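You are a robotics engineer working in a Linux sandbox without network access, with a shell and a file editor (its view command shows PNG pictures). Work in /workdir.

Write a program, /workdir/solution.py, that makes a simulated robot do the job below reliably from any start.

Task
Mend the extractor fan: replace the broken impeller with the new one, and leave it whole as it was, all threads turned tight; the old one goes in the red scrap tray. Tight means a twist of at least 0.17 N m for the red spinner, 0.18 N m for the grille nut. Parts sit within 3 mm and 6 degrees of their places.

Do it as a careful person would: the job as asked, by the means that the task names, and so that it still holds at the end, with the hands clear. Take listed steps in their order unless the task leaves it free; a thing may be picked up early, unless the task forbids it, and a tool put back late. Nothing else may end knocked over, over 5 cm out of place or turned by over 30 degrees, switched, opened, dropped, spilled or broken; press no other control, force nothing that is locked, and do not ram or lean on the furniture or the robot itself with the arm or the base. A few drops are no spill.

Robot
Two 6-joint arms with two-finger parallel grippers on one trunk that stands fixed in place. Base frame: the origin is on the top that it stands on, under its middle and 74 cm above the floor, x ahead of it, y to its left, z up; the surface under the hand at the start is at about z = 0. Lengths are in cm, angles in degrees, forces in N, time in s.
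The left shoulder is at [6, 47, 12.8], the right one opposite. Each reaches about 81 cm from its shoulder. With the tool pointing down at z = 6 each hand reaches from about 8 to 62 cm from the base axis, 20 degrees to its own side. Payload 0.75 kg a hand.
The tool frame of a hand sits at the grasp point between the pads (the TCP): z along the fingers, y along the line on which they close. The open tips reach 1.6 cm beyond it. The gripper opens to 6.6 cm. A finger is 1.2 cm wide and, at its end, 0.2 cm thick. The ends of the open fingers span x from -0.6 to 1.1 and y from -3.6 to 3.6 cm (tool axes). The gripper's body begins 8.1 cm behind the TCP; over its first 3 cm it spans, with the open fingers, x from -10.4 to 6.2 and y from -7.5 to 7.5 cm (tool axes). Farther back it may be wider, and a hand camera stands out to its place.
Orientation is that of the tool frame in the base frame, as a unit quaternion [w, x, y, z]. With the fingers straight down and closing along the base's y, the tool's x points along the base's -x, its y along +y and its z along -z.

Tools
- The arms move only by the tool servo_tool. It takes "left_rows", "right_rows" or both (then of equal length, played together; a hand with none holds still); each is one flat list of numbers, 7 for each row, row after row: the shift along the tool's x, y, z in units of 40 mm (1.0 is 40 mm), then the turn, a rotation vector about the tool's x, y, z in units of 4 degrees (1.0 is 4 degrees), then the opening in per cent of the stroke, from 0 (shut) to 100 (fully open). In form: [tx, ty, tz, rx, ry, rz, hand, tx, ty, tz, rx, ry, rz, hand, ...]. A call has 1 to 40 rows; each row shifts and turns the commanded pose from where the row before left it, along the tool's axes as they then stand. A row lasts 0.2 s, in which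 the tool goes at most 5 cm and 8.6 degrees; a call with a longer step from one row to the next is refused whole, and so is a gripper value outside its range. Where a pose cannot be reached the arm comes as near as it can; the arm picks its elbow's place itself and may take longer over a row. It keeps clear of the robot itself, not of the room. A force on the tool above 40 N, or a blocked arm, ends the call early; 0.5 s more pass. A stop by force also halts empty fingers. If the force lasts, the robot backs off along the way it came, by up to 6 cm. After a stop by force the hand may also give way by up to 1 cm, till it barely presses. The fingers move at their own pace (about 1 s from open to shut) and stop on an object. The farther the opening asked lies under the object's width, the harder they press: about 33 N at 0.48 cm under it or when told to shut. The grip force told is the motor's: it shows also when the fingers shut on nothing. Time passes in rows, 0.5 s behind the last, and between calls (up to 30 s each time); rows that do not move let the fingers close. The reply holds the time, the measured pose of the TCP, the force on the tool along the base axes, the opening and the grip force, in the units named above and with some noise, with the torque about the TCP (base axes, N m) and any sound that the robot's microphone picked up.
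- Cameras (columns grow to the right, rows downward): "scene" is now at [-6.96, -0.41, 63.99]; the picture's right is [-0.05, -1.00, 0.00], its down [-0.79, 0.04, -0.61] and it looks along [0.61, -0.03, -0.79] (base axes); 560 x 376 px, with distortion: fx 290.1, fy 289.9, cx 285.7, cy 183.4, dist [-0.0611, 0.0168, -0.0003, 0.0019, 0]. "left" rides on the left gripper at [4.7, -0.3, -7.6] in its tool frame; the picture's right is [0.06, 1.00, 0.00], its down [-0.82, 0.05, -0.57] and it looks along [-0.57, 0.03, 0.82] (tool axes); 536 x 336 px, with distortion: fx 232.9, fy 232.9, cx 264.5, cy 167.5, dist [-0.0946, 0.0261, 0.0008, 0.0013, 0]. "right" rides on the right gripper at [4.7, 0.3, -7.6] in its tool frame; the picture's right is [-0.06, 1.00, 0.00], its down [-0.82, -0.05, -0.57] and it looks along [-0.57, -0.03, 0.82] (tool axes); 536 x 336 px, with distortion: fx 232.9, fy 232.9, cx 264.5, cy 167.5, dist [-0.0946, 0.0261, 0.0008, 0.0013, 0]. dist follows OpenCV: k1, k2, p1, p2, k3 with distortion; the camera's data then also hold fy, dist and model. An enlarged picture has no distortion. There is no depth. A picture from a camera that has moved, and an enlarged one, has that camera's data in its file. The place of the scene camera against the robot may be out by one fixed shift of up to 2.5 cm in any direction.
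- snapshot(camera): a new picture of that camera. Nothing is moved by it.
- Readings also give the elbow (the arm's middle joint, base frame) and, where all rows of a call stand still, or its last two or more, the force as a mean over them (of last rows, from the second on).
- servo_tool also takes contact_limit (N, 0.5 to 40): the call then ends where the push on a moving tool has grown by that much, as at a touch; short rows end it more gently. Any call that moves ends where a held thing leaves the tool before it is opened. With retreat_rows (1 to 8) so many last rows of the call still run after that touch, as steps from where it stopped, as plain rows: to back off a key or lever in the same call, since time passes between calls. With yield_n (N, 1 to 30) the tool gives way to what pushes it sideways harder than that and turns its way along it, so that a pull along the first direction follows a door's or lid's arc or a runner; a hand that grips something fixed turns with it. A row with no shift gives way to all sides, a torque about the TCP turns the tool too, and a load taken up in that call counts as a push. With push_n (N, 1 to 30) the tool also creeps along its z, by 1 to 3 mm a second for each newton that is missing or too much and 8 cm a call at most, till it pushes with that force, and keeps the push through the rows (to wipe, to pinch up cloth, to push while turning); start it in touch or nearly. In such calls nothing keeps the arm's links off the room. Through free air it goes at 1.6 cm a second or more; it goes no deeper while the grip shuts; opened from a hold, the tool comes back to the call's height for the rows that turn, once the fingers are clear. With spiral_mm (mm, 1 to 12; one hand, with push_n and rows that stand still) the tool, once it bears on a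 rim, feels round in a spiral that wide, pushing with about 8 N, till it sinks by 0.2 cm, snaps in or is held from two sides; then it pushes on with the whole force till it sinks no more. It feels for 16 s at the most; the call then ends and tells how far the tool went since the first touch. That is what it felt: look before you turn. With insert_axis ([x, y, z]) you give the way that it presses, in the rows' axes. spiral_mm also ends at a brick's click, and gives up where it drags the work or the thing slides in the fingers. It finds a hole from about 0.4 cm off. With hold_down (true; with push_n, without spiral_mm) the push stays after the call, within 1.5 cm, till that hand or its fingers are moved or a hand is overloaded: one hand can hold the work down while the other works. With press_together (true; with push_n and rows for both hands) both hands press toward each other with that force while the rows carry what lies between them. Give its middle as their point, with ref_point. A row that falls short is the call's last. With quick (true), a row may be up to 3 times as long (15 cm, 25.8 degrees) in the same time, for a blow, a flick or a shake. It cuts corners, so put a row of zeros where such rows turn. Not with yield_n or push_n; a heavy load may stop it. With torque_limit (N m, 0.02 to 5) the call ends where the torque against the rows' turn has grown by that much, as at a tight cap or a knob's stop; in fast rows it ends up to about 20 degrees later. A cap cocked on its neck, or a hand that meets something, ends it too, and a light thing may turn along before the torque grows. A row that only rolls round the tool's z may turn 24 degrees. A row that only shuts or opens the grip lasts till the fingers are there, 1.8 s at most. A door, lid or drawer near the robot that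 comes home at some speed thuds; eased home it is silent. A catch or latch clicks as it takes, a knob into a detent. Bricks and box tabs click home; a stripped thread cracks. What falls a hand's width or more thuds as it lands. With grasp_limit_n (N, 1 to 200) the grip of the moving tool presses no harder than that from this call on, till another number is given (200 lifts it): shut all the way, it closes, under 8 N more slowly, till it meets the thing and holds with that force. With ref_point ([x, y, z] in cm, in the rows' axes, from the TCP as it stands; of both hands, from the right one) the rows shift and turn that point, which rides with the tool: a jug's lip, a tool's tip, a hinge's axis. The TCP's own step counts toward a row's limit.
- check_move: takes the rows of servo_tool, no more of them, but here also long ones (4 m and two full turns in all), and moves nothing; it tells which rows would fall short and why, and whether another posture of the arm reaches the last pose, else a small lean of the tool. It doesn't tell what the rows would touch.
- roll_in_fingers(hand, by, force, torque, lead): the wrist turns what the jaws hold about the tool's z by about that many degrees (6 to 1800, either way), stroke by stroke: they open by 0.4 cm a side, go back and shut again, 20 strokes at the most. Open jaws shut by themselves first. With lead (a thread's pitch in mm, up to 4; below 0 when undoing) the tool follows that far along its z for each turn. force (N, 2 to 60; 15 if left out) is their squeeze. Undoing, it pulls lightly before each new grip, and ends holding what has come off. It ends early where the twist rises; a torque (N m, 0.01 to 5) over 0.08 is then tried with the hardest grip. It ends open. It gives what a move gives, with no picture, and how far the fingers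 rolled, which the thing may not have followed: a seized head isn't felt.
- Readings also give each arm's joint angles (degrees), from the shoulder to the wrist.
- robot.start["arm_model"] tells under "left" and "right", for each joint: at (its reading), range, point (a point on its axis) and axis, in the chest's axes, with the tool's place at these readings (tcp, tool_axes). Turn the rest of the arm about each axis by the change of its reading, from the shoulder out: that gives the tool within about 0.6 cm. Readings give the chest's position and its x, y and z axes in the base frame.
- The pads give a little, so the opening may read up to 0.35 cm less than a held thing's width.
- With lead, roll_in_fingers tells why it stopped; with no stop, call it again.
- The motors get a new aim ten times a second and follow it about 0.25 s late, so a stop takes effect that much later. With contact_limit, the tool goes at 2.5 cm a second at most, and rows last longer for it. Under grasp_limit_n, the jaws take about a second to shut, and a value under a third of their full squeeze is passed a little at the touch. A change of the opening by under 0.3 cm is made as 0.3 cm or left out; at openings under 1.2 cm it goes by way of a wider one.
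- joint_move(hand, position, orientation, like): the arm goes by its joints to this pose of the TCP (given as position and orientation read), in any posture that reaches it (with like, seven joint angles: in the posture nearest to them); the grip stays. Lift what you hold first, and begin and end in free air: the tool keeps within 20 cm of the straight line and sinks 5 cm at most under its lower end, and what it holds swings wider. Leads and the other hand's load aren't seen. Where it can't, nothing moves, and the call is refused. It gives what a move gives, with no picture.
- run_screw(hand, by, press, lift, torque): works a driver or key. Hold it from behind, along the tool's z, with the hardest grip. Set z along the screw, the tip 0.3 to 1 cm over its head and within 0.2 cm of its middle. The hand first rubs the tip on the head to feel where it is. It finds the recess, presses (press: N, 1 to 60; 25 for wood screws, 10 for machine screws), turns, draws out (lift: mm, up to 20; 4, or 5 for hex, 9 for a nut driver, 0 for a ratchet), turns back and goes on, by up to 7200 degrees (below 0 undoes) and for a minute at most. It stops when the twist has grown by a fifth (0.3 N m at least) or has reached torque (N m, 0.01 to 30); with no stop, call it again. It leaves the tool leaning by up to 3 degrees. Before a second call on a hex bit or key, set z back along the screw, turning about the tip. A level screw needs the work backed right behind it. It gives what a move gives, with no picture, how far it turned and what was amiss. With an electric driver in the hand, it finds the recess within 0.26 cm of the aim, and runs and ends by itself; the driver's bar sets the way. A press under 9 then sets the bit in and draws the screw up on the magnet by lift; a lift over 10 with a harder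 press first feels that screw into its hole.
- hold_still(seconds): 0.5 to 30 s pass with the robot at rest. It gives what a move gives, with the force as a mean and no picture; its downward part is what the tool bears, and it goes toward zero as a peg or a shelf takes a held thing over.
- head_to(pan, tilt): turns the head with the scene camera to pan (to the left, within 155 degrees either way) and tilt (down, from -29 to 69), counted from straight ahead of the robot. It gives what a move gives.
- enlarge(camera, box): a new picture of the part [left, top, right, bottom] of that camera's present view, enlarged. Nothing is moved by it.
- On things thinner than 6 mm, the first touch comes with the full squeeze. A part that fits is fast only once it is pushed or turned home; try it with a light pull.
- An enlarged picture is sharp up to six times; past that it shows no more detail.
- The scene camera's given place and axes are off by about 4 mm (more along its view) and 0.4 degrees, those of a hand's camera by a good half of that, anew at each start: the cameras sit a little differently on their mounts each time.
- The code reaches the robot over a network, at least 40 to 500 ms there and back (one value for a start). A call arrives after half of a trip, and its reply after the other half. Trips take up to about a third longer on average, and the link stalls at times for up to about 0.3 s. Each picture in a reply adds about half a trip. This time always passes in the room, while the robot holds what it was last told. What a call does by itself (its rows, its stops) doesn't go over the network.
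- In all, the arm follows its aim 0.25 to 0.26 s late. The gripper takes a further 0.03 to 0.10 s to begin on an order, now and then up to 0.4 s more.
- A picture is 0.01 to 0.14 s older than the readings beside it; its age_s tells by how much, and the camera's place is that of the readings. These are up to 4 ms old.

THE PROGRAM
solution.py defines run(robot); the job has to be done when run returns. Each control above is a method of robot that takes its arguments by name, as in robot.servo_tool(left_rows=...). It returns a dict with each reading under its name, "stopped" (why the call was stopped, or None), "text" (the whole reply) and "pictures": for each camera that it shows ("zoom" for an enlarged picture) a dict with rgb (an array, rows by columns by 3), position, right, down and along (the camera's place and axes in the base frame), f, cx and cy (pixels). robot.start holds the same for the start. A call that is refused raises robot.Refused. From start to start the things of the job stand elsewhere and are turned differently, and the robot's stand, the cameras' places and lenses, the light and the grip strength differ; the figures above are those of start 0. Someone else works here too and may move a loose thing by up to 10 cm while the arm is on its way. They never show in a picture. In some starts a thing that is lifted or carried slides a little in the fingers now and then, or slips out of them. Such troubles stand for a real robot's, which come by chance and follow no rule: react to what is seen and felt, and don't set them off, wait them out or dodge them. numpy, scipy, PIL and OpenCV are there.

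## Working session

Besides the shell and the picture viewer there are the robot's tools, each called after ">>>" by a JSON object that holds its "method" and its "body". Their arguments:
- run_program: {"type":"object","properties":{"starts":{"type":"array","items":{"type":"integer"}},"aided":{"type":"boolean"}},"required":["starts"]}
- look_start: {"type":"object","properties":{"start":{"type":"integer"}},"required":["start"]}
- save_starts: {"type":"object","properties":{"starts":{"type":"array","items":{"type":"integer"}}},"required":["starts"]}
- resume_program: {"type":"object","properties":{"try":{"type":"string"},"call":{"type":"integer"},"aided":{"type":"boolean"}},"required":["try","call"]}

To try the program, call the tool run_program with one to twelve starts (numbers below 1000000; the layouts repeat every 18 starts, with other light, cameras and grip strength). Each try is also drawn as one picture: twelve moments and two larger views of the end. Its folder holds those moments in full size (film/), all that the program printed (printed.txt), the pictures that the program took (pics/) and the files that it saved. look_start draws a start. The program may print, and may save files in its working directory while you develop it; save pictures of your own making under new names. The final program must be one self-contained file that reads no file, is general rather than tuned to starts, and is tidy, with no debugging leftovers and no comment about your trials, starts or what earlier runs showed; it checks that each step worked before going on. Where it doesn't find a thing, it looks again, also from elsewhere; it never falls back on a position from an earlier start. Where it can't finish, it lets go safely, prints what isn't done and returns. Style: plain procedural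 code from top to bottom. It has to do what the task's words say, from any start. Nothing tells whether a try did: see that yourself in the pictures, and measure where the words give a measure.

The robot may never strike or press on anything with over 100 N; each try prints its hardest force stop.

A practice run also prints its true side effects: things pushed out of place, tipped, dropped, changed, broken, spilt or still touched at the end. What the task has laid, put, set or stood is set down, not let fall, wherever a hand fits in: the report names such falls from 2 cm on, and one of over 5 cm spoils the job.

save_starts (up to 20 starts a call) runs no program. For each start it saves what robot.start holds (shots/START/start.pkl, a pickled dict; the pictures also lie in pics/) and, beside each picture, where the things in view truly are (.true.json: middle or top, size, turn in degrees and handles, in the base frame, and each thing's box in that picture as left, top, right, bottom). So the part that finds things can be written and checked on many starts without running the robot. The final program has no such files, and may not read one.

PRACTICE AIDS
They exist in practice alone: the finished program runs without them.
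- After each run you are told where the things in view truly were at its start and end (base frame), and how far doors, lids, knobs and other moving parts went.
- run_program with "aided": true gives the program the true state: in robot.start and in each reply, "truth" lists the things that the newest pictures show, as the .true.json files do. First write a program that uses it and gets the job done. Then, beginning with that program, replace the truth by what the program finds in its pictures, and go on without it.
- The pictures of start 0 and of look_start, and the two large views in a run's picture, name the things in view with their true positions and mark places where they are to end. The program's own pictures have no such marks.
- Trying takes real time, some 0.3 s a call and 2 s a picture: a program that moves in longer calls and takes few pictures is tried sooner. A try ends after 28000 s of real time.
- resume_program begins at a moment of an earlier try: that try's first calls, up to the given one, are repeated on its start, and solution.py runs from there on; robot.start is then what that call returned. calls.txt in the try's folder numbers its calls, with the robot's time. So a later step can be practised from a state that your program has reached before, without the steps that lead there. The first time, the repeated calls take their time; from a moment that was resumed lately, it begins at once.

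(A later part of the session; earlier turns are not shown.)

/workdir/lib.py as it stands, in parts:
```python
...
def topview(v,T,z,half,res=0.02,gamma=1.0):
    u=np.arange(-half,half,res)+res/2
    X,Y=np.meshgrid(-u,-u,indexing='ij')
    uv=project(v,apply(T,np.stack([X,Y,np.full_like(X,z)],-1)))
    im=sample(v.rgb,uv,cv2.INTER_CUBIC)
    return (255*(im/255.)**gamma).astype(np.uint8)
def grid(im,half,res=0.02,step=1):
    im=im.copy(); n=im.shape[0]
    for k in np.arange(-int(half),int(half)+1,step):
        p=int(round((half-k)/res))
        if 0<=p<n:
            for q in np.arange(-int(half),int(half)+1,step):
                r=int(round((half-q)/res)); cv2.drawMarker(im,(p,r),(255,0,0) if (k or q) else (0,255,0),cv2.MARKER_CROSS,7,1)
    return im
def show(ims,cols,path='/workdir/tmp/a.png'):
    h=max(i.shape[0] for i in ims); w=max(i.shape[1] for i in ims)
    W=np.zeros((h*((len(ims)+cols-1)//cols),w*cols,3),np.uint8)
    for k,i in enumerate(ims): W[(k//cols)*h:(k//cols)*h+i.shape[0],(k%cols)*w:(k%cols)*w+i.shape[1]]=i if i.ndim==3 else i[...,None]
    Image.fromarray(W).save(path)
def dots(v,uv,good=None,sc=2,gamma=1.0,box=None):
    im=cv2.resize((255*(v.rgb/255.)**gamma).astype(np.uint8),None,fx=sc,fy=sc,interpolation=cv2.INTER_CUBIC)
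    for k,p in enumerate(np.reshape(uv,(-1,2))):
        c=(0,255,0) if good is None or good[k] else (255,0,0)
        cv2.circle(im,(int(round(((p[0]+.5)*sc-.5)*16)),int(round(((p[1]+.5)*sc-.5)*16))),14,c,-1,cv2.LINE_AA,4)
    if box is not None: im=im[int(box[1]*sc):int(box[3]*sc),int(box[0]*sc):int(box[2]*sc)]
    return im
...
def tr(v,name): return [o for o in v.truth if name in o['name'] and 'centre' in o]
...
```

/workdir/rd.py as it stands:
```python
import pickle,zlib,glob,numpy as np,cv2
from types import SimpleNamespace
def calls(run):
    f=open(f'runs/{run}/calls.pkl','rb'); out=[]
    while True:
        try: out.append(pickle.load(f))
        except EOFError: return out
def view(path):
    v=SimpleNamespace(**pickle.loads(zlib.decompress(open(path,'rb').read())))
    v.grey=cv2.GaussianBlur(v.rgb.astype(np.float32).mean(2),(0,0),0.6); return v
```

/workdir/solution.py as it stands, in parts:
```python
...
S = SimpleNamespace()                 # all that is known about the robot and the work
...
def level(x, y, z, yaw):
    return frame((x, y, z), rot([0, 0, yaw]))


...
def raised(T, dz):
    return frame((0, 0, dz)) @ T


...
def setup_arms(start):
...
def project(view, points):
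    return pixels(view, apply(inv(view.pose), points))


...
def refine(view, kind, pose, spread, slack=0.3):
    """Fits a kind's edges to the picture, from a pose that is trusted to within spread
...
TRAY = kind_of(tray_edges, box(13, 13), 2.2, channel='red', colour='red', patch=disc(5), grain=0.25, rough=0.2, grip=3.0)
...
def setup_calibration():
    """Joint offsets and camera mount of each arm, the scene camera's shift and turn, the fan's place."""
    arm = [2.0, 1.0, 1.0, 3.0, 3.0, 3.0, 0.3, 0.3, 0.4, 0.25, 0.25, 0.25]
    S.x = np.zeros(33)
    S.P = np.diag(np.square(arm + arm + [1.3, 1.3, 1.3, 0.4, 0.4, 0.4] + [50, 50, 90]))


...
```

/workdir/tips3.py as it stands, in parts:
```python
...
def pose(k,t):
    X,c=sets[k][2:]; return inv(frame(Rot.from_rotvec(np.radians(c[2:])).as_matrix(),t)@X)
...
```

>>> {"method": "run_program", "body": {"starts": [0,14,5], "aided": true}}

```text
start 0: the program ran to its end; ended at 76 s after 46 calls; force stops 0; side effects: none; picture: runs/018_start0/film.png
truly, at the start (base frame, cm): extractor fan housing middle [35.6, 2.5, 5.8], turned -100.0 degrees; new impeller middle [28.0, -17.9, 2.0], turned -90.0 degrees; dust filter middle [35.6, 2.5, 8.2], turned -100.0 degrees; fan grille middle [35.6, 2.5, 9.2], turned -100.0 degrees; grille nut middle [36.7, 8.8, 10.3], turned -100.0 degrees; grille nut middle [34.5, -3.8, 10.3], turned -100.0 degrees; red scrap tray top [38.5, -28.8, 1.1], turned -90.0 degrees; red scrap tray middle [38.5, -28.8, 1.8], turned -90.0 degrees; grey work board middle [32.5, -1.8, 0.8], turned -90.0 degrees; leaflet middle [57.5, 7.5, 13.3], turned -90.0 degrees; orange t-shirt middle [38.3, 48.4, 3.8], its own corners (two of the hem, then the upper outer ends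) [[32.3, 47.9, 0.5], [36.7, 48.2, 0.5], [41.5, 38.3, 0.5], [33.8, 55.9, 0.7]], the middle of its top edge [47.1, 47.3, 0.5], 21% lying open; white laundry tray middle [38.0, 47.5, 2.3], turned -90.0 degrees
truly, at the end (base frame, cm): extractor fan housing middle [35.6, 2.5, 5.8], turned -100.0 degrees; new impeller middle [28.0, -17.9, 2.0], turned -90.0 degrees; dust filter middle [35.6, 2.5, 8.2], turned -100.0 degrees; fan grille middle [35.6, 2.5, 9.2], turned -100.0 degrees; grille nut middle [36.7, 8.8, 10.3], turned -100.0 degrees; grille nut middle [34.5, -3.8, 10.3], turned -100.0 degrees; red scrap tray top [38.5, -28.8, 1.1], turned -90.0 degrees; red scrap tray middle [38.5, -28.8, 1.8], turned -90.0 degrees; orange t-shirt middle [38.3, 48.4, 3.8], its own corners (two of the hem, then the upper outer ends) [[32.3, 47.9, 0.5], [36.7, 48.2, 0.5], [41.5, 38.3, 0.5], [33.8, 55.9, 0.7]], the middle of its top edge [47.1, 47.3, 0.5], 21% lying open; white laundry tray middle [38.0, 47.5, 2.3], turned -90.0 degrees; grey work board middle [32.5, -1.8, 0.8], turned -90.0 degrees; purple towel middle [59.9, 43.8, 2.2], its own corners [[62.3, 54.2, 0.3], [55.3, 40.5, 0.3], [57.7, 29.6, 0.3], [68.5, 52.3, 0.3]], 23% lying open; leaflet middle [57.5, 7.5, 13.3], turned -90.0 degrees
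for s, t in steps()]; S.k = 0; checkpoint('00')
    ~~~~~~~~~^^^^^^^
  File "solution.py", line 1376, in get_ready
    S.tray = part('scrap tray', TRAY, None, surveyed(TRAY, BOARD_TOP, range(-45, 45, 5)))
                                            ~~~~~~~~^^^^^^^^^^^^^^^^^^^^^^^^^^^^^^^^^^^^
  File "solution.py", line 1513, in g
    r = f(*a, **k)
  File "solution.py", line 793, in surveyed
    pose = survey(kind, z, yaws, (1, 1, 0.1, 0.3, 0.3, 6))[1].pose
           ~~~~~~^^^^^^^^^^^^^^^^^^^^^^^^^^^^^^^^^^^^^^^^^
  File "solution.py", line 789, in survey
    raise Trouble('the head camera does not find one of the things')
<run_path>.Trouble: the head camera does not find one of the things

start 14: the program ran to its end; ended at 81 s after 46 calls; force stops 0; side effects: none; picture: runs/018_start14/film.png
truly, at the start (base frame, cm): extractor fan housing middle [22.5, 0.6, 5.8], turned -74.0 degrees; new impeller middle [21.5, -15.0, 2.0], turned -90.0 degrees; dust filter middle [22.5, 0.6, 8.2], turned -74.0 degrees; fan grille middle [22.5, 0.6, 9.2], turned -74.0 degrees; grille nut middle [20.7, 6.7, 10.3], turned -74.0 degrees; grille nut middle [24.3, -5.5, 10.3], turned -74.0 degrees; red scrap tray top [31.9, -26.0, 1.1], turned -90.0 degrees; red scrap tray middle [31.9, -26.0, 1.8], turned -90.0 degrees; grey work board middle [26.1, 1.1, 0.8], turned -90.0 degrees; leaflet middle [52.5, 12.5, 13.3], turned -90.0 degrees
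truly, at the end (base frame, cm): extractor fan housing middle [22.5, 0.6, 5.8], turned -74.0 degrees; new impeller middle [21.5, -15.0, 2.0], turned -90.0 degrees; dust filter middle [22.5, 0.6, 8.2], turned -74.0 degrees; fan grille middle [22.5, 0.6, 9.2], turned -74.0 degrees; grille nut middle [20.7, 6.7, 10.3], turned -74.0 degrees; grille nut middle [24.3, -5.5, 10.3], turned -74.0 degrees; red scrap tray top [31.9, -26.0, 1.1], turned -90.0 degrees; red scrap tray middle [31.9, -26.0, 1.8], turned -90.0 degrees; orange t-shirt middle [33.3, 53.4, 3.8], its own corners (two of the hem, then the upper outer ends) [[27.4, 52.8, 0.5], [31.7, 53.2, 0.5], [36.5, 43.3, 0.5], [28.8, 60.9, 0.7]], the middle of its top edge [42.1, 52.3, 0.5], 21% lying open; white laundry tray middle [33.0, 52.5, 2.3], turned -90.0 degrees; grey work board middle [26.1, 1.1, 0.8], turned -90.0 degrees; leaflet middle [52.5, 12.5, 13.3], turned -90.0 degrees; purple towel middle [54.9, 48.8, 2.2], its own corners [[57.3, 59.2, 0.3], [50.3, 45.5, 0.3], [52.7, 34.6, 0.3], [63.5, 57.3, 0.3]], 23% lying open
for s, t in steps()]; S.k = 0; checkpoint('00')
    ~~~~~~~~~^^^^^^^
  File "solution.py", line 1376, in get_ready
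    S.tray = part('scrap tray', TRAY, None, surveyed(TRAY, BOARD_TOP, range(-45, 45, 5)))
                                            ~~~~~~~~^^^^^^^^^^^^^^^^^^^^^^^^^^^^^^^^^^^^
  File "solution.py", line 1513, in g
    r = f(*a, **k)
  File "solution.py", line 793, in surveyed
    pose = survey(kind, z, yaws, (1, 1, 0.1, 0.3, 0.3, 6))[1].pose
           ~~~~~~^^^^^^^^^^^^^^^^^^^^^^^^^^^^^^^^^^^^^^^^^
  File "solution.py", line 789, in survey
    raise Trouble('the head camera does not find one of the things')
<run_path>.Trouble: the head camera does not find one of the things

start 5: the program ran to its end; ended at 70 s after 39 calls; force stops 0; side effects: none; picture: runs/018_start5/film.png
truly, at the start (base frame, cm): extractor fan housing middle [29.9, 16.2, 5.8], turned -84.0 degrees; new impeller middle [31.0, -6.2, 2.0], turned -148.0 degrees; dust filter middle [29.9, 16.2, 8.2], turned -84.0 degrees; fan grille middle [29.9, 16.2, 9.2], turned -84.0 degrees; grille nut middle [29.2, 22.6, 10.3], turned -84.0 degrees; grille nut middle [30.5, 9.8, 10.3], turned -84.0 degrees; red scrap tray top [33.5, -23.8, 1.1], turned -90.0 degrees; grey work board middle [27.5, 3.2, 0.8], turned -90.0 degrees; leaflet middle [52.5, 12.5, 13.3], turned -90.0 degrees; red scrap tray middle [33.5, -23.8, 1.8], turned -90.0 degrees; orange t-shirt middle [33.3, 53.4, 3.8], its own corners (two of the hem, then the upper outer ends) [[27.4, 52.8, 0.5], [31.7, 53.2, 0.5], [36.5, 43.3, 0.5], [28.8, 60.9, 0.7]], the middle of its top edge [42.1, 52.3, 0.5], 21% lying open; white laundry tray middle [33.0, 52.5, 2.3], turned -90.0 degrees; purple towel middle [54.9, 48.8, 2.2], its own corners [[57.3, 59.2, 0.3], [50.3, 45.5, 0.3], [52.7, 34.6, 0.3], [63.5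, 57.3, 0.3]], 23% lying open
truly, at the end (base frame, cm): extractor fan housing middle [29.9, 16.2, 5.8], turned -84.0 degrees; new impeller middle [31.0, -6.2, 2.0], turned -148.0 degrees; dust filter middle [29.9, 16.2, 8.2], turned -84.0 degrees; fan grille middle [29.9, 16.2, 9.2], turned -84.0 degrees; grille nut middle [29.2, 22.6, 10.3], turned -84.0 degrees; grille nut middle [30.5, 9.8, 10.3], turned -84.0 degrees; red scrap tray top [33.5, -23.8, 1.1], turned -90.0 degrees; red scrap tray middle [33.5, -23.8, 1.8], turned -90.0 degrees; orange t-shirt middle [33.3, 53.4, 3.8], its own corners (two of the hem, then the upper outer ends) [[27.4, 52.8, 0.5], [31.7, 53.2, 0.5], [36.5, 43.3, 0.5], [28.8, 60.9, 0.7]], the middle of its top edge [42.1, 52.3, 0.5], 21% lying open; white laundry tray middle [33.0, 52.5, 2.3], turned -90.0 degrees; grey work board middle [27.5, 3.2, 0.8], turned -90.0 degrees; leaflet middle [52.5, 12.5, 13.3], turned -90.0 degrees; purple towel middle [54.9, 48.8, 2.2], its own corners [[57.3, 59.2, 0.3], [50.3, 45.5, 0.3], [52.7, 34.6, 0.3], [63.5, 57.3, 0.3]], 23% lying open
Traceback (most recent call last):
  File "solution.py", line 1538, in dev_run
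    get_ready(robot); S.todo = [(s.__name__, t) for s, t in steps()]; S.k = 0; checkpoint('00')
                                                                               ~~~~~~~~~~^^^^^^
  File "solution.py", line 1483, in checkpoint
    pickle.dump(d, open('ck_%s.pkl' % name, 'wb')); print('CK', name, S.robot.n, 't', S.now['clock'], 'real', round(_time.time() - T0)); log('CK', name, S.now['clock'])
    ~~~~~~~~~~~^^^^^^^^^^^^^^^^^^^^^^^^^^^^^^^^^^^
_pickle.PicklingError: Can't pickle <function nut_edges at 0x7efbfe9eb9c0>: import of module '<run_path>' failed
```

```bash
cd /workdir; for s in 0 14 5; do cut -c1-230 runs/018_start$s/log.txt | head -19; done; ls -la --time-style=full-iso runs/018_start*/solution.py runs/018_start*/log.txt runs/018_start*/views/*scene* | awk '{print $7,$9}' | head -40
cat >> lib.py <<'E'
def V3(run,n):
    v=rdview(glob.glob(f'/workdir/runs/{run}/views/{n:04d}_*.pkz')[0]); S.x=v.x.copy(); v.images={}
    if v.camera!='scene': S.arm[v.camera].mount=v.mount
    return v
def start(s): st=pickle.load(open(f'/workdir/shots/{s%18}/start.pkl','rb')); setup_calibration(); setup_arms(st)
E
python3 - <<'E'
import sys; sys.path.insert(0,'/workdir')
from lib import *
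ims=[]
for s in (0,14,5):
    start(s); run=f'018_start{s}'
    v=V3(run,38 if s!=5 else 38); o=tr(v,'scrap')[0]; print(v.camera,o)
    T=level(*o['centre'][:2],0,o['yaw']+90)
    ims.append(grid(topview(v,T,2.9,9,0.04),9,0.04)); 
    f=refine(v,TRAY,raised(T,.7),(1,1,.1,.3,.3,6),1); print(f.share,f.pose[:3,3]); u=project(v,T[:3,3]); ims.append(dots(v,f.uv,f.good,4,box=(u[0]-55,u[1]-55,u[0]+55,u[1]+55)))
show(ims[::2]+ims[1::2],3)
E
```

```text
5 fit_fan ('left', 5, ([1.0, 0.87], [1.32, -1.95, 0.35, -1.06, -1.33, -1.53], [35.9, 1.61, -11.15]), 'T[hous [35.6, 2.5] z0.7 y-100.0 t0]')
7 fit_fan ('left', 7, ([0.98, 0.74], [-0.1, -0.27, -0.02, -0.04, -0.23, -0.23], [35.16, 2.35, -9.92]), 'T[hous [35.6, 2.5] z0.7 y-100.0 t0]')
9 fit_fan ('left', 9, ([0.96, 0.79], [0.02, -0.09, -0.0, -0.17, 0.43, 0.09], [35.34, 2.26, -9.6]), 'T[hous [35.6, 2.5] z0.7 y-100.0 t0]')
11 fit_fan ('left', 11, ([1.0, 0.74], [-0.01, -0.0, -0.05, 0.21, -0.09, 0.15], [34.99, 2.19, -9.49]), 'T[hous [35.6, 2.5] z0.7 y-100.0 t0]')
13 fit_fan ('left', 13, ([0.98, 0.76], [-0.06, 0.01, -0.01, 0.06, 0.12, -0.2], [35.14, 2.39, -9.87]), 'T[hous [35.6, 2.5] z0.7 y-100.0 t0]')
15 fit_fan ('left', 15, ([0.99, 0.82], [0.07, -0.03, -0.04, -0.04, -0.62, 0.08], [35.38, 2.4, -9.61]), 'T[hous [35.6, 2.5] z0.7 y-100.0 t0]')
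15 absorb_fingers [-0.79, 0.11, 0.05, 0.93, 1.76, 0.86, -0.23, 0.11, 0.08, 0.09, -0.31, -0.0]
18 fit_fan ('right', 18, ([0.95, 0.85], [1.25, -0.84, -0.32, -1.96, -2.22, -2.01], [36.79, 1.77, -11.79]), 'T[hous [35.6, 2.5] z0.7 y-100.0 t0]')
20 fit_fan ('right', 20, ([0.98, 0.78], [0.07, 0.24, -0.0, 0.1, -0.06, 0.01], [35.67, 2.9, -9.74]), 'T[hous [35.6, 2.5] z0.7 y-100.0 t0]')
22 fit_fan ('right', 22, ([0.9, 0.78], [0.03, 0.02, 0.01, -0.23, 0.01, -0.24], [35.74, 2.76, -9.91]), 'T[hous [35.6, 2.5] z0.7 y-100.0 t0]')
24 fit_fan ('right', 24, ([0.99, 0.7], [0.04, 0.04, -0.02, 0.06, -0.16, 0.01], [35.84, 2.84, -9.64]), 'T[hous [35.6, 2.5] z0.7 y-100.0 t0]')
26 fit_fan ('right', 26, ([0.93, 0.73], [-0.03, 0.01, -0.01, 0.01, 0.09, 0.02], [35.77, 2.81, -9.59]), 'T[hous [35.6, 2.5] z0.7 y-100.0 t0]')
28 fit_fan ('right', 28, ([0.99, 0.81], [0.14, 0.02, 0.01, 0.07, -0.86, -0.24], [35.97, 2.83, -9.8]), 'T[hous [35.6, 2.5] z0.7 y-100.0 t0]')
28 absorb_fingers [-1.07, -0.18, -0.05, 3.59, -0.07, -2.45, -0.08, -0.24, -0.12, 0.04, -0.17, -0.01]
31 fit_fan ('scene', 31, ([0.95, 1.0], [0.07, -0.1, -0.15, 0.03, 0.36, 0.02], [35.83, 2.67, -9.54]), 'T[hous [35.6, 2.5] z0.7 y-100.0 t0]')
32 surveyed [32.64, -0.89, 0.0, 0.24, 0.0]
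43 Traceback (most recent call last):
  File "solution.py", line 1538, in dev_run
    get_ready(robot); S.todo = [(s.__name__, t) for s, t in steps()]; S.k = 0; checkpoint('00')
5 fit_fan ('left', 5, ([0.99, 0.83], [-2.33, -1.15, 0.85, -2.67, 2.33, 2.17], [20.95, -0.52, 19.11]), 'T[hous [22.5, 0.6] z0.7 y-74.0 t0]')
7 fit_fan ('left', 7, ([1.0, 0.81], [-0.01, -0.09, -0.0, -0.1, -0.09, -0.12], [22.59, 0.99, 16.84]), 'T[hous [22.5, 0.6] z0.7 y-74.0 t0]')
9 fit_fan ('left', 9, ([1.0, 0.75], [0.33, -0.36, -0.04, 0.17, 0.29, 0.12], [22.91, 0.65, 17.08]), 'T[hous [22.5, 0.6] z0.7 y-74.0 t0]')
11 fit_fan ('left', 11, ([1.0, 0.77], [0.02, 0.01, -0.02, 0.06, -0.12, -0.03], [22.66, 1.02, 16.95]), 'T[hous [22.5, 0.6] z0.7 y-74.0 t0]')
13 fit_fan ('left', 13, ([0.99, 0.76], [0.02, 0.04, 0.0, -0.1, -0.18, -0.04], [22.8, 1.12, 16.92]), 'T[hous [22.5, 0.6] z0.7 y-74.0 t0]')
15 fit_fan ('left', 15, ([1.0, 0.81], [0.04, 0.04, 0.0, 0.25, -0.15, 0.06], [22.73, 1.11, 17.02]), 'T[hous [22.5, 0.6] z0.7 y-74.0 t0]')
15 absorb_fingers [0.38, 0.56, -0.49, -3.08, 1.59, -2.34, -0.25, 0.29, 0.5, -0.02, -0.09, 0.01]
18 fit_fan ('right', 18, ([1.0, 0.85], [-0.66, -0.48, 0.2, -0.21, 1.35, -4.78], [22.05, 0.57, 12.18]), 'T[hous [22.5, 0.6] z0.7 y-74.0 t0]')
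20 fit_fan ('right', 20, ([1.0, 0.73], [0.0, -0.11, -0.01, 0.2, -0.27, -0.08], [22.57, 0.89, 16.74]), 'T[hous [22.5, 0.6] z0.7 y-74.0 t0]')
22 fit_fan ('right', 22, ([1.0, 0.79], [0.11, 0.11, -0.09, 0.25, 0.2, 0.03], [22.5, 1.04, 16.67]), 'T[hous [22.5, 0.6] z0.7 y-74.0 t0]')
24 fit_fan ('right', 24, ([1.0, 0.71], [0.03, -0.02, -0.02, -0.05, -0.07, 0.01], [22.17, 0.81, 16.45]), 'T[hous [22.5, 0.6] z0.7 y-74.0 t0]')
26 fit_fan ('right', 26, ([0.98, 0.77], [0.02, -0.01, 0.07, -0.04, 0.01, -0.12], [22.15, 0.82, 16.34]), 'T[hous [22.5, 0.6] z0.7 y-74.0 t0]')
28 fit_fan ('right', 28, ([1.0, 0.82], [0.05, -0.02, 0.01, 0.05, -0.4, -0.02], [22.1, 0.78, 16.38]), 'T[hous [22.5, 0.6] z0.7 y-74.0 t0]')
28 absorb_fingers [0.94, -0.02, -0.26, -1.15, -0.12, -3.63, 0.02, -0.02, 0.32, -0.02, -0.1, -0.02]
31 fit_fan ('scene', 31, ([1.0, 1.0], [-0.02, -0.06, -0.13, -0.14, 0.47, 0.03], [22.05, 0.73, 16.51]), 'T[hous [22.5, 0.6] z0.7 y-74.0 t0]')
32 surveyed [25.78, 1.42, 0.0, -0.26, 0.0]
43 Traceback (most recent call last):
  File "solution.py", line 1538, in dev_run
    get_ready(robot); S.todo = [(s.__name__, t) for s, t in steps()]; S.k = 0; checkpoint('00')
5 fit_fan ('left', 5, ([1.0, 0.86], [2.35, -0.78, 0.39, -0.87, -2.86, -0.19], [31.09, 14.99, 5.37]), 'T[hous [29.9, 16.2] z0.7 y-84.0 t0]')
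7 fit_fan ('left', 7, ([1.0, 0.73], [-0.07, -0.05, 0.03, -0.28, 0.08, -0.05], [28.92, 15.55, 5.52]), 'T[hous [29.9, 16.2] z0.7 y-84.0 t0]')
9 fit_fan ('left', 9, ([0.98, 0.79], [0.06, 0.05, -0.04, -0.15, -0.01, 0.1], [29.18, 15.92, 5.64]), 'T[hous [29.9, 16.2] z0.7 y-84.0 t0]')
11 fit_fan ('left', 11, ([0.93, 0.71], [0.02, -0.01, -0.06, -0.06, 0.01, 0.04], [28.95, 15.89, 5.6]), 'T[hous [29.9, 16.2] z0.7 y-84.0 t0]')
13 fit_fan ('left', 13, ([0.97, 0.78], [-0.11, -0.05, -0.01, -0.15, 0.15, -0.12], [28.73, 15.9, 5.46]), 'T[hous [29.9, 16.2] z0.7 y-84.0 t0]')
15 fit_fan ('left', 15, ([1.0, 0.82], [0.15, 0.01, 0.02, 0.11, -0.97, 0.02], [29.13, 16.05, 5.56]), 'T[hous [29.9, 16.2] z0.7 y-84.0 t0]')
15 absorb_fingers [-0.89, 0.12, 0.17, 1.91, 2.55, -0.75, 0.15, 0.06, 0.03, 0.06, -0.37, -0.0]
18 fit_fan ('right', 18, ([0.87, 0.88], [0.01, 1.28, 0.76, 2.56, 1.88, -0.11], [29.18, 17.43, 5.34]), 'T[hous [29.9, 16.2] z0.7 y-84.0 t0]')
20 fit_fan ('right', 20, ([0.82, 0.77], [0.01, 0.05, -0.13, -0.44, -0.46, -0.1], [29.26, 16.26, 5.49]), 'T[hous [29.9, 16.2] z0.7 y-84.0 t0]')
22 fit_fan ('right', 22, ([0.96, 0.77], [-0.21, -0.15, -0.05, 0.46, 0.26, 0.16], [29.25, 16.24, 5.98]), 'T[hous [29.9, 16.2] z0.7 y-84.0 t0]')
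24 fit_fan ('right', 24, ([0.83, 0.71], [-0.02, 0.01, -0.0, 0.08, 0.09, 0.11], [29.37, 16.33, 5.91]), 'T[hous [29.9, 16.2] z0.7 y-84.0 t0]')
26 fit_fan ('right', 26, ([0.89, 0.76], [-0.05, 0.03, 0.03, -0.17, -0.1, -0.1], [29.33, 16.33, 5.68]), 'T[hous [29.9, 16.2] z0.7 y-84.0 t0]')
28 fit_fan ('right', 28, ([0.99, 0.82], [0.03, -0.02, 0.03, 0.02, -0.33, -0.04], [29.41, 16.27, 5.78]), 'T[hous [29.9, 16.2] z0.7 y-84.0 t0]')
28 absorb_fingers [0.89, 0.47, -0.13, -2.37, 1.39, -0.0, 0.07, 0.12, -0.14, -0.06, -0.06, -0.01]
31 fit_fan ('scene', 31, ([0.98, 1.0], [-0.06, -0.1, -0.02, -0.07, 0.46, 0.04], [29.28, 16.17, 5.8]), 'T[hous [29.9, 16.2] z0.7 y-84.0 t0]')
32 surveyed [27.11, 3.48, 0.0, 0.02, 0.0]
35 surveyed [32.92, -23.52, 0.7, 0.57, 0.0]
36 surveyed [30.53, -6.04, 0.7, 0.0, 0.0]
36 free_spot ('broken impeller', [21.25, 1.5, 0.7, -0.0, 0.0])
06:08:42.788711272 runs/018_start0/log.txt
06:07:32.183376141 runs/018_start0/solution.py
06:07:38.512708561 runs/018_start0/views/0003_scene.pkz
06:08:27.860710643 runs/018_start0/views/0030_scene.pkz
06:08:28.680710677 runs/018_start0/views/0031_scene.pkz
06:08:29.728710722 runs/018_start0/views/0032_scene.pkz
06:08:31.328710789 runs/018_start0/views/0033_scene.pkz
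06:08:33.372710875 runs/018_start0/views/0035_scene.pkz
06:08:35.896710982 runs/018_start0/views/0037_scene.pkz
06:08:38.172711078 runs/018_start0/views/0039_scene.pkz
06:08:40.412711172 runs/018_start0/views/0041_scene.pkz
06:08:42.508711261 runs/018_start0/views/0043_scene.pkz
06:08:43.920711320 runs/018_start0/views/0044_scene.pkz
06:08:46.796711441 runs/018_start14/log.txt
06:07:33.774359149 runs/018_start14/solution.py
06:07:39.152708588 runs/018_start14/views/0003_scene.pkz
06:08:32.328710831 runs/018_start14/views/0030_scene.pkz
06:08:33.052710862 runs/018_start14/views/0031_scene.pkz
06:08:34.056710904 runs/018_start14/views/0032_scene.pkz
06:08:35.632710971 runs/018_start14/views/0033_scene.pkz
06:08:37.568711052 runs/018_start14/views/0035_scene.pkz
06:08:39.944711152 runs/018_start14/views/0037_scene.pkz
06:08:41.964711238 runs/018_start14/views/0039_scene.pkz
06:08:44.628711350 runs/018_start14/views/0041_scene.pkz
06:08:46.552711431 runs/018_start14/views/0043_scene.pkz
06:08:47.656711478 runs/018_start14/views/0044_scene.pkz
06:08:36.232710996 runs/018_start5/log.txt
06:07:32.709505507 runs/018_start5/solution.py
06:07:39.452708601 runs/018_start5/views/0003_scene.pkz
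06:08:29.052710693 runs/018_start5/views/0030_scene.pkz
06:08:29.864710727 runs/018_start5/views/0031_scene.pkz
06:08:30.928710772 runs/018_start5/views/0032_scene.pkz
06:08:32.332710831 runs/018_start5/views/0033_scene.pkz
06:08:34.336710916 runs/018_start5/views/0035_scene.pkz
06:08:35.560710968 runs/018_start5/views/0036_scene.pkz
06:08:37.380711044 runs/018_start5/views/0037_scene.pkzTraceback (most recent call last):
  File "<stdin>", line 6, in <module>
  File "/workdir/lib.py", line 44, in V3
    v=rdview(glob.glob(f'/workdir/runs/{run}/views/{n:04d}_*.pkz')[0]); S.x=v.x.copy(); v.images={}
             ~~~~~~~~~~~~~~~~~~~~~~~~~~~~~~~~~~~~~~~~~~~~~~~~~~~~~^^^
IndexError: list index out of range
```

View /workdir/tmp/a.png

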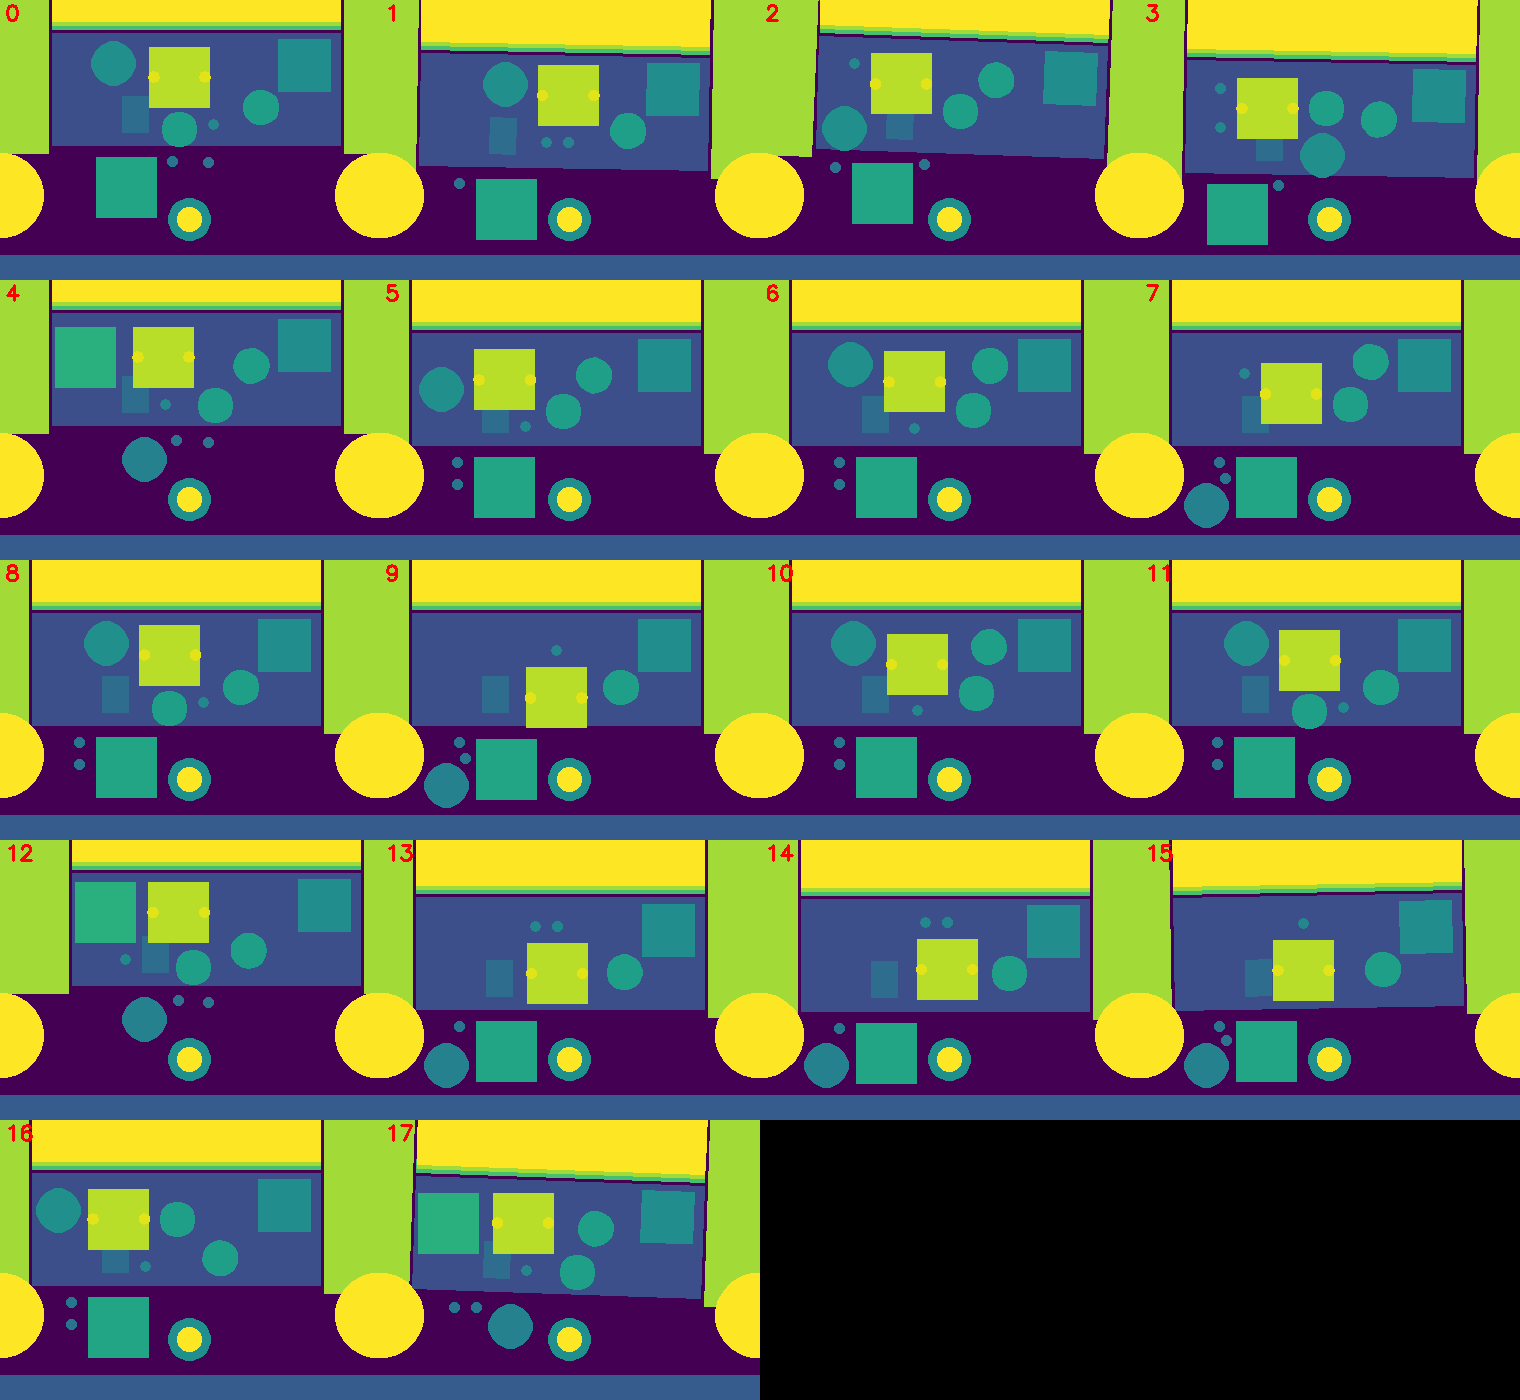

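```bash
cd /workdir && ls && wc -l parts/*.py dev/*.py
```

```text
cal1.py
cal2.py
cal3.py
dev
fr.py
geo.py
lib.py
mk.py
mont.py
parts
parts_v1
pics
rd.py
runs
shots
solution.py
start0
tips.py
tips2.py
tips3.py
tmp
vis0.py
vm.py
  108 parts/a_head.py
  217 parts/b_arm.py
  231 parts/c_vision.py
  127 parts/d_models.py
  111 parts/e_calib.py
  121 parts/f_map.py
  266 parts/g_handle.py
  162 parts/h_threads.py
   85 parts/i_run.py
   32 parts/z_main.py
   21 dev/e1.py
   18 dev/e2.py
   63 dev/e3.py
   16 dev/e4.py
   16 dev/e5.py
   13 dev/e6.py
   12 dev/e7.py
   34 dev/e8.py
    1 dev/go.py
   87 dev/harness.py
   34 dev/util.py
 1775 total
```

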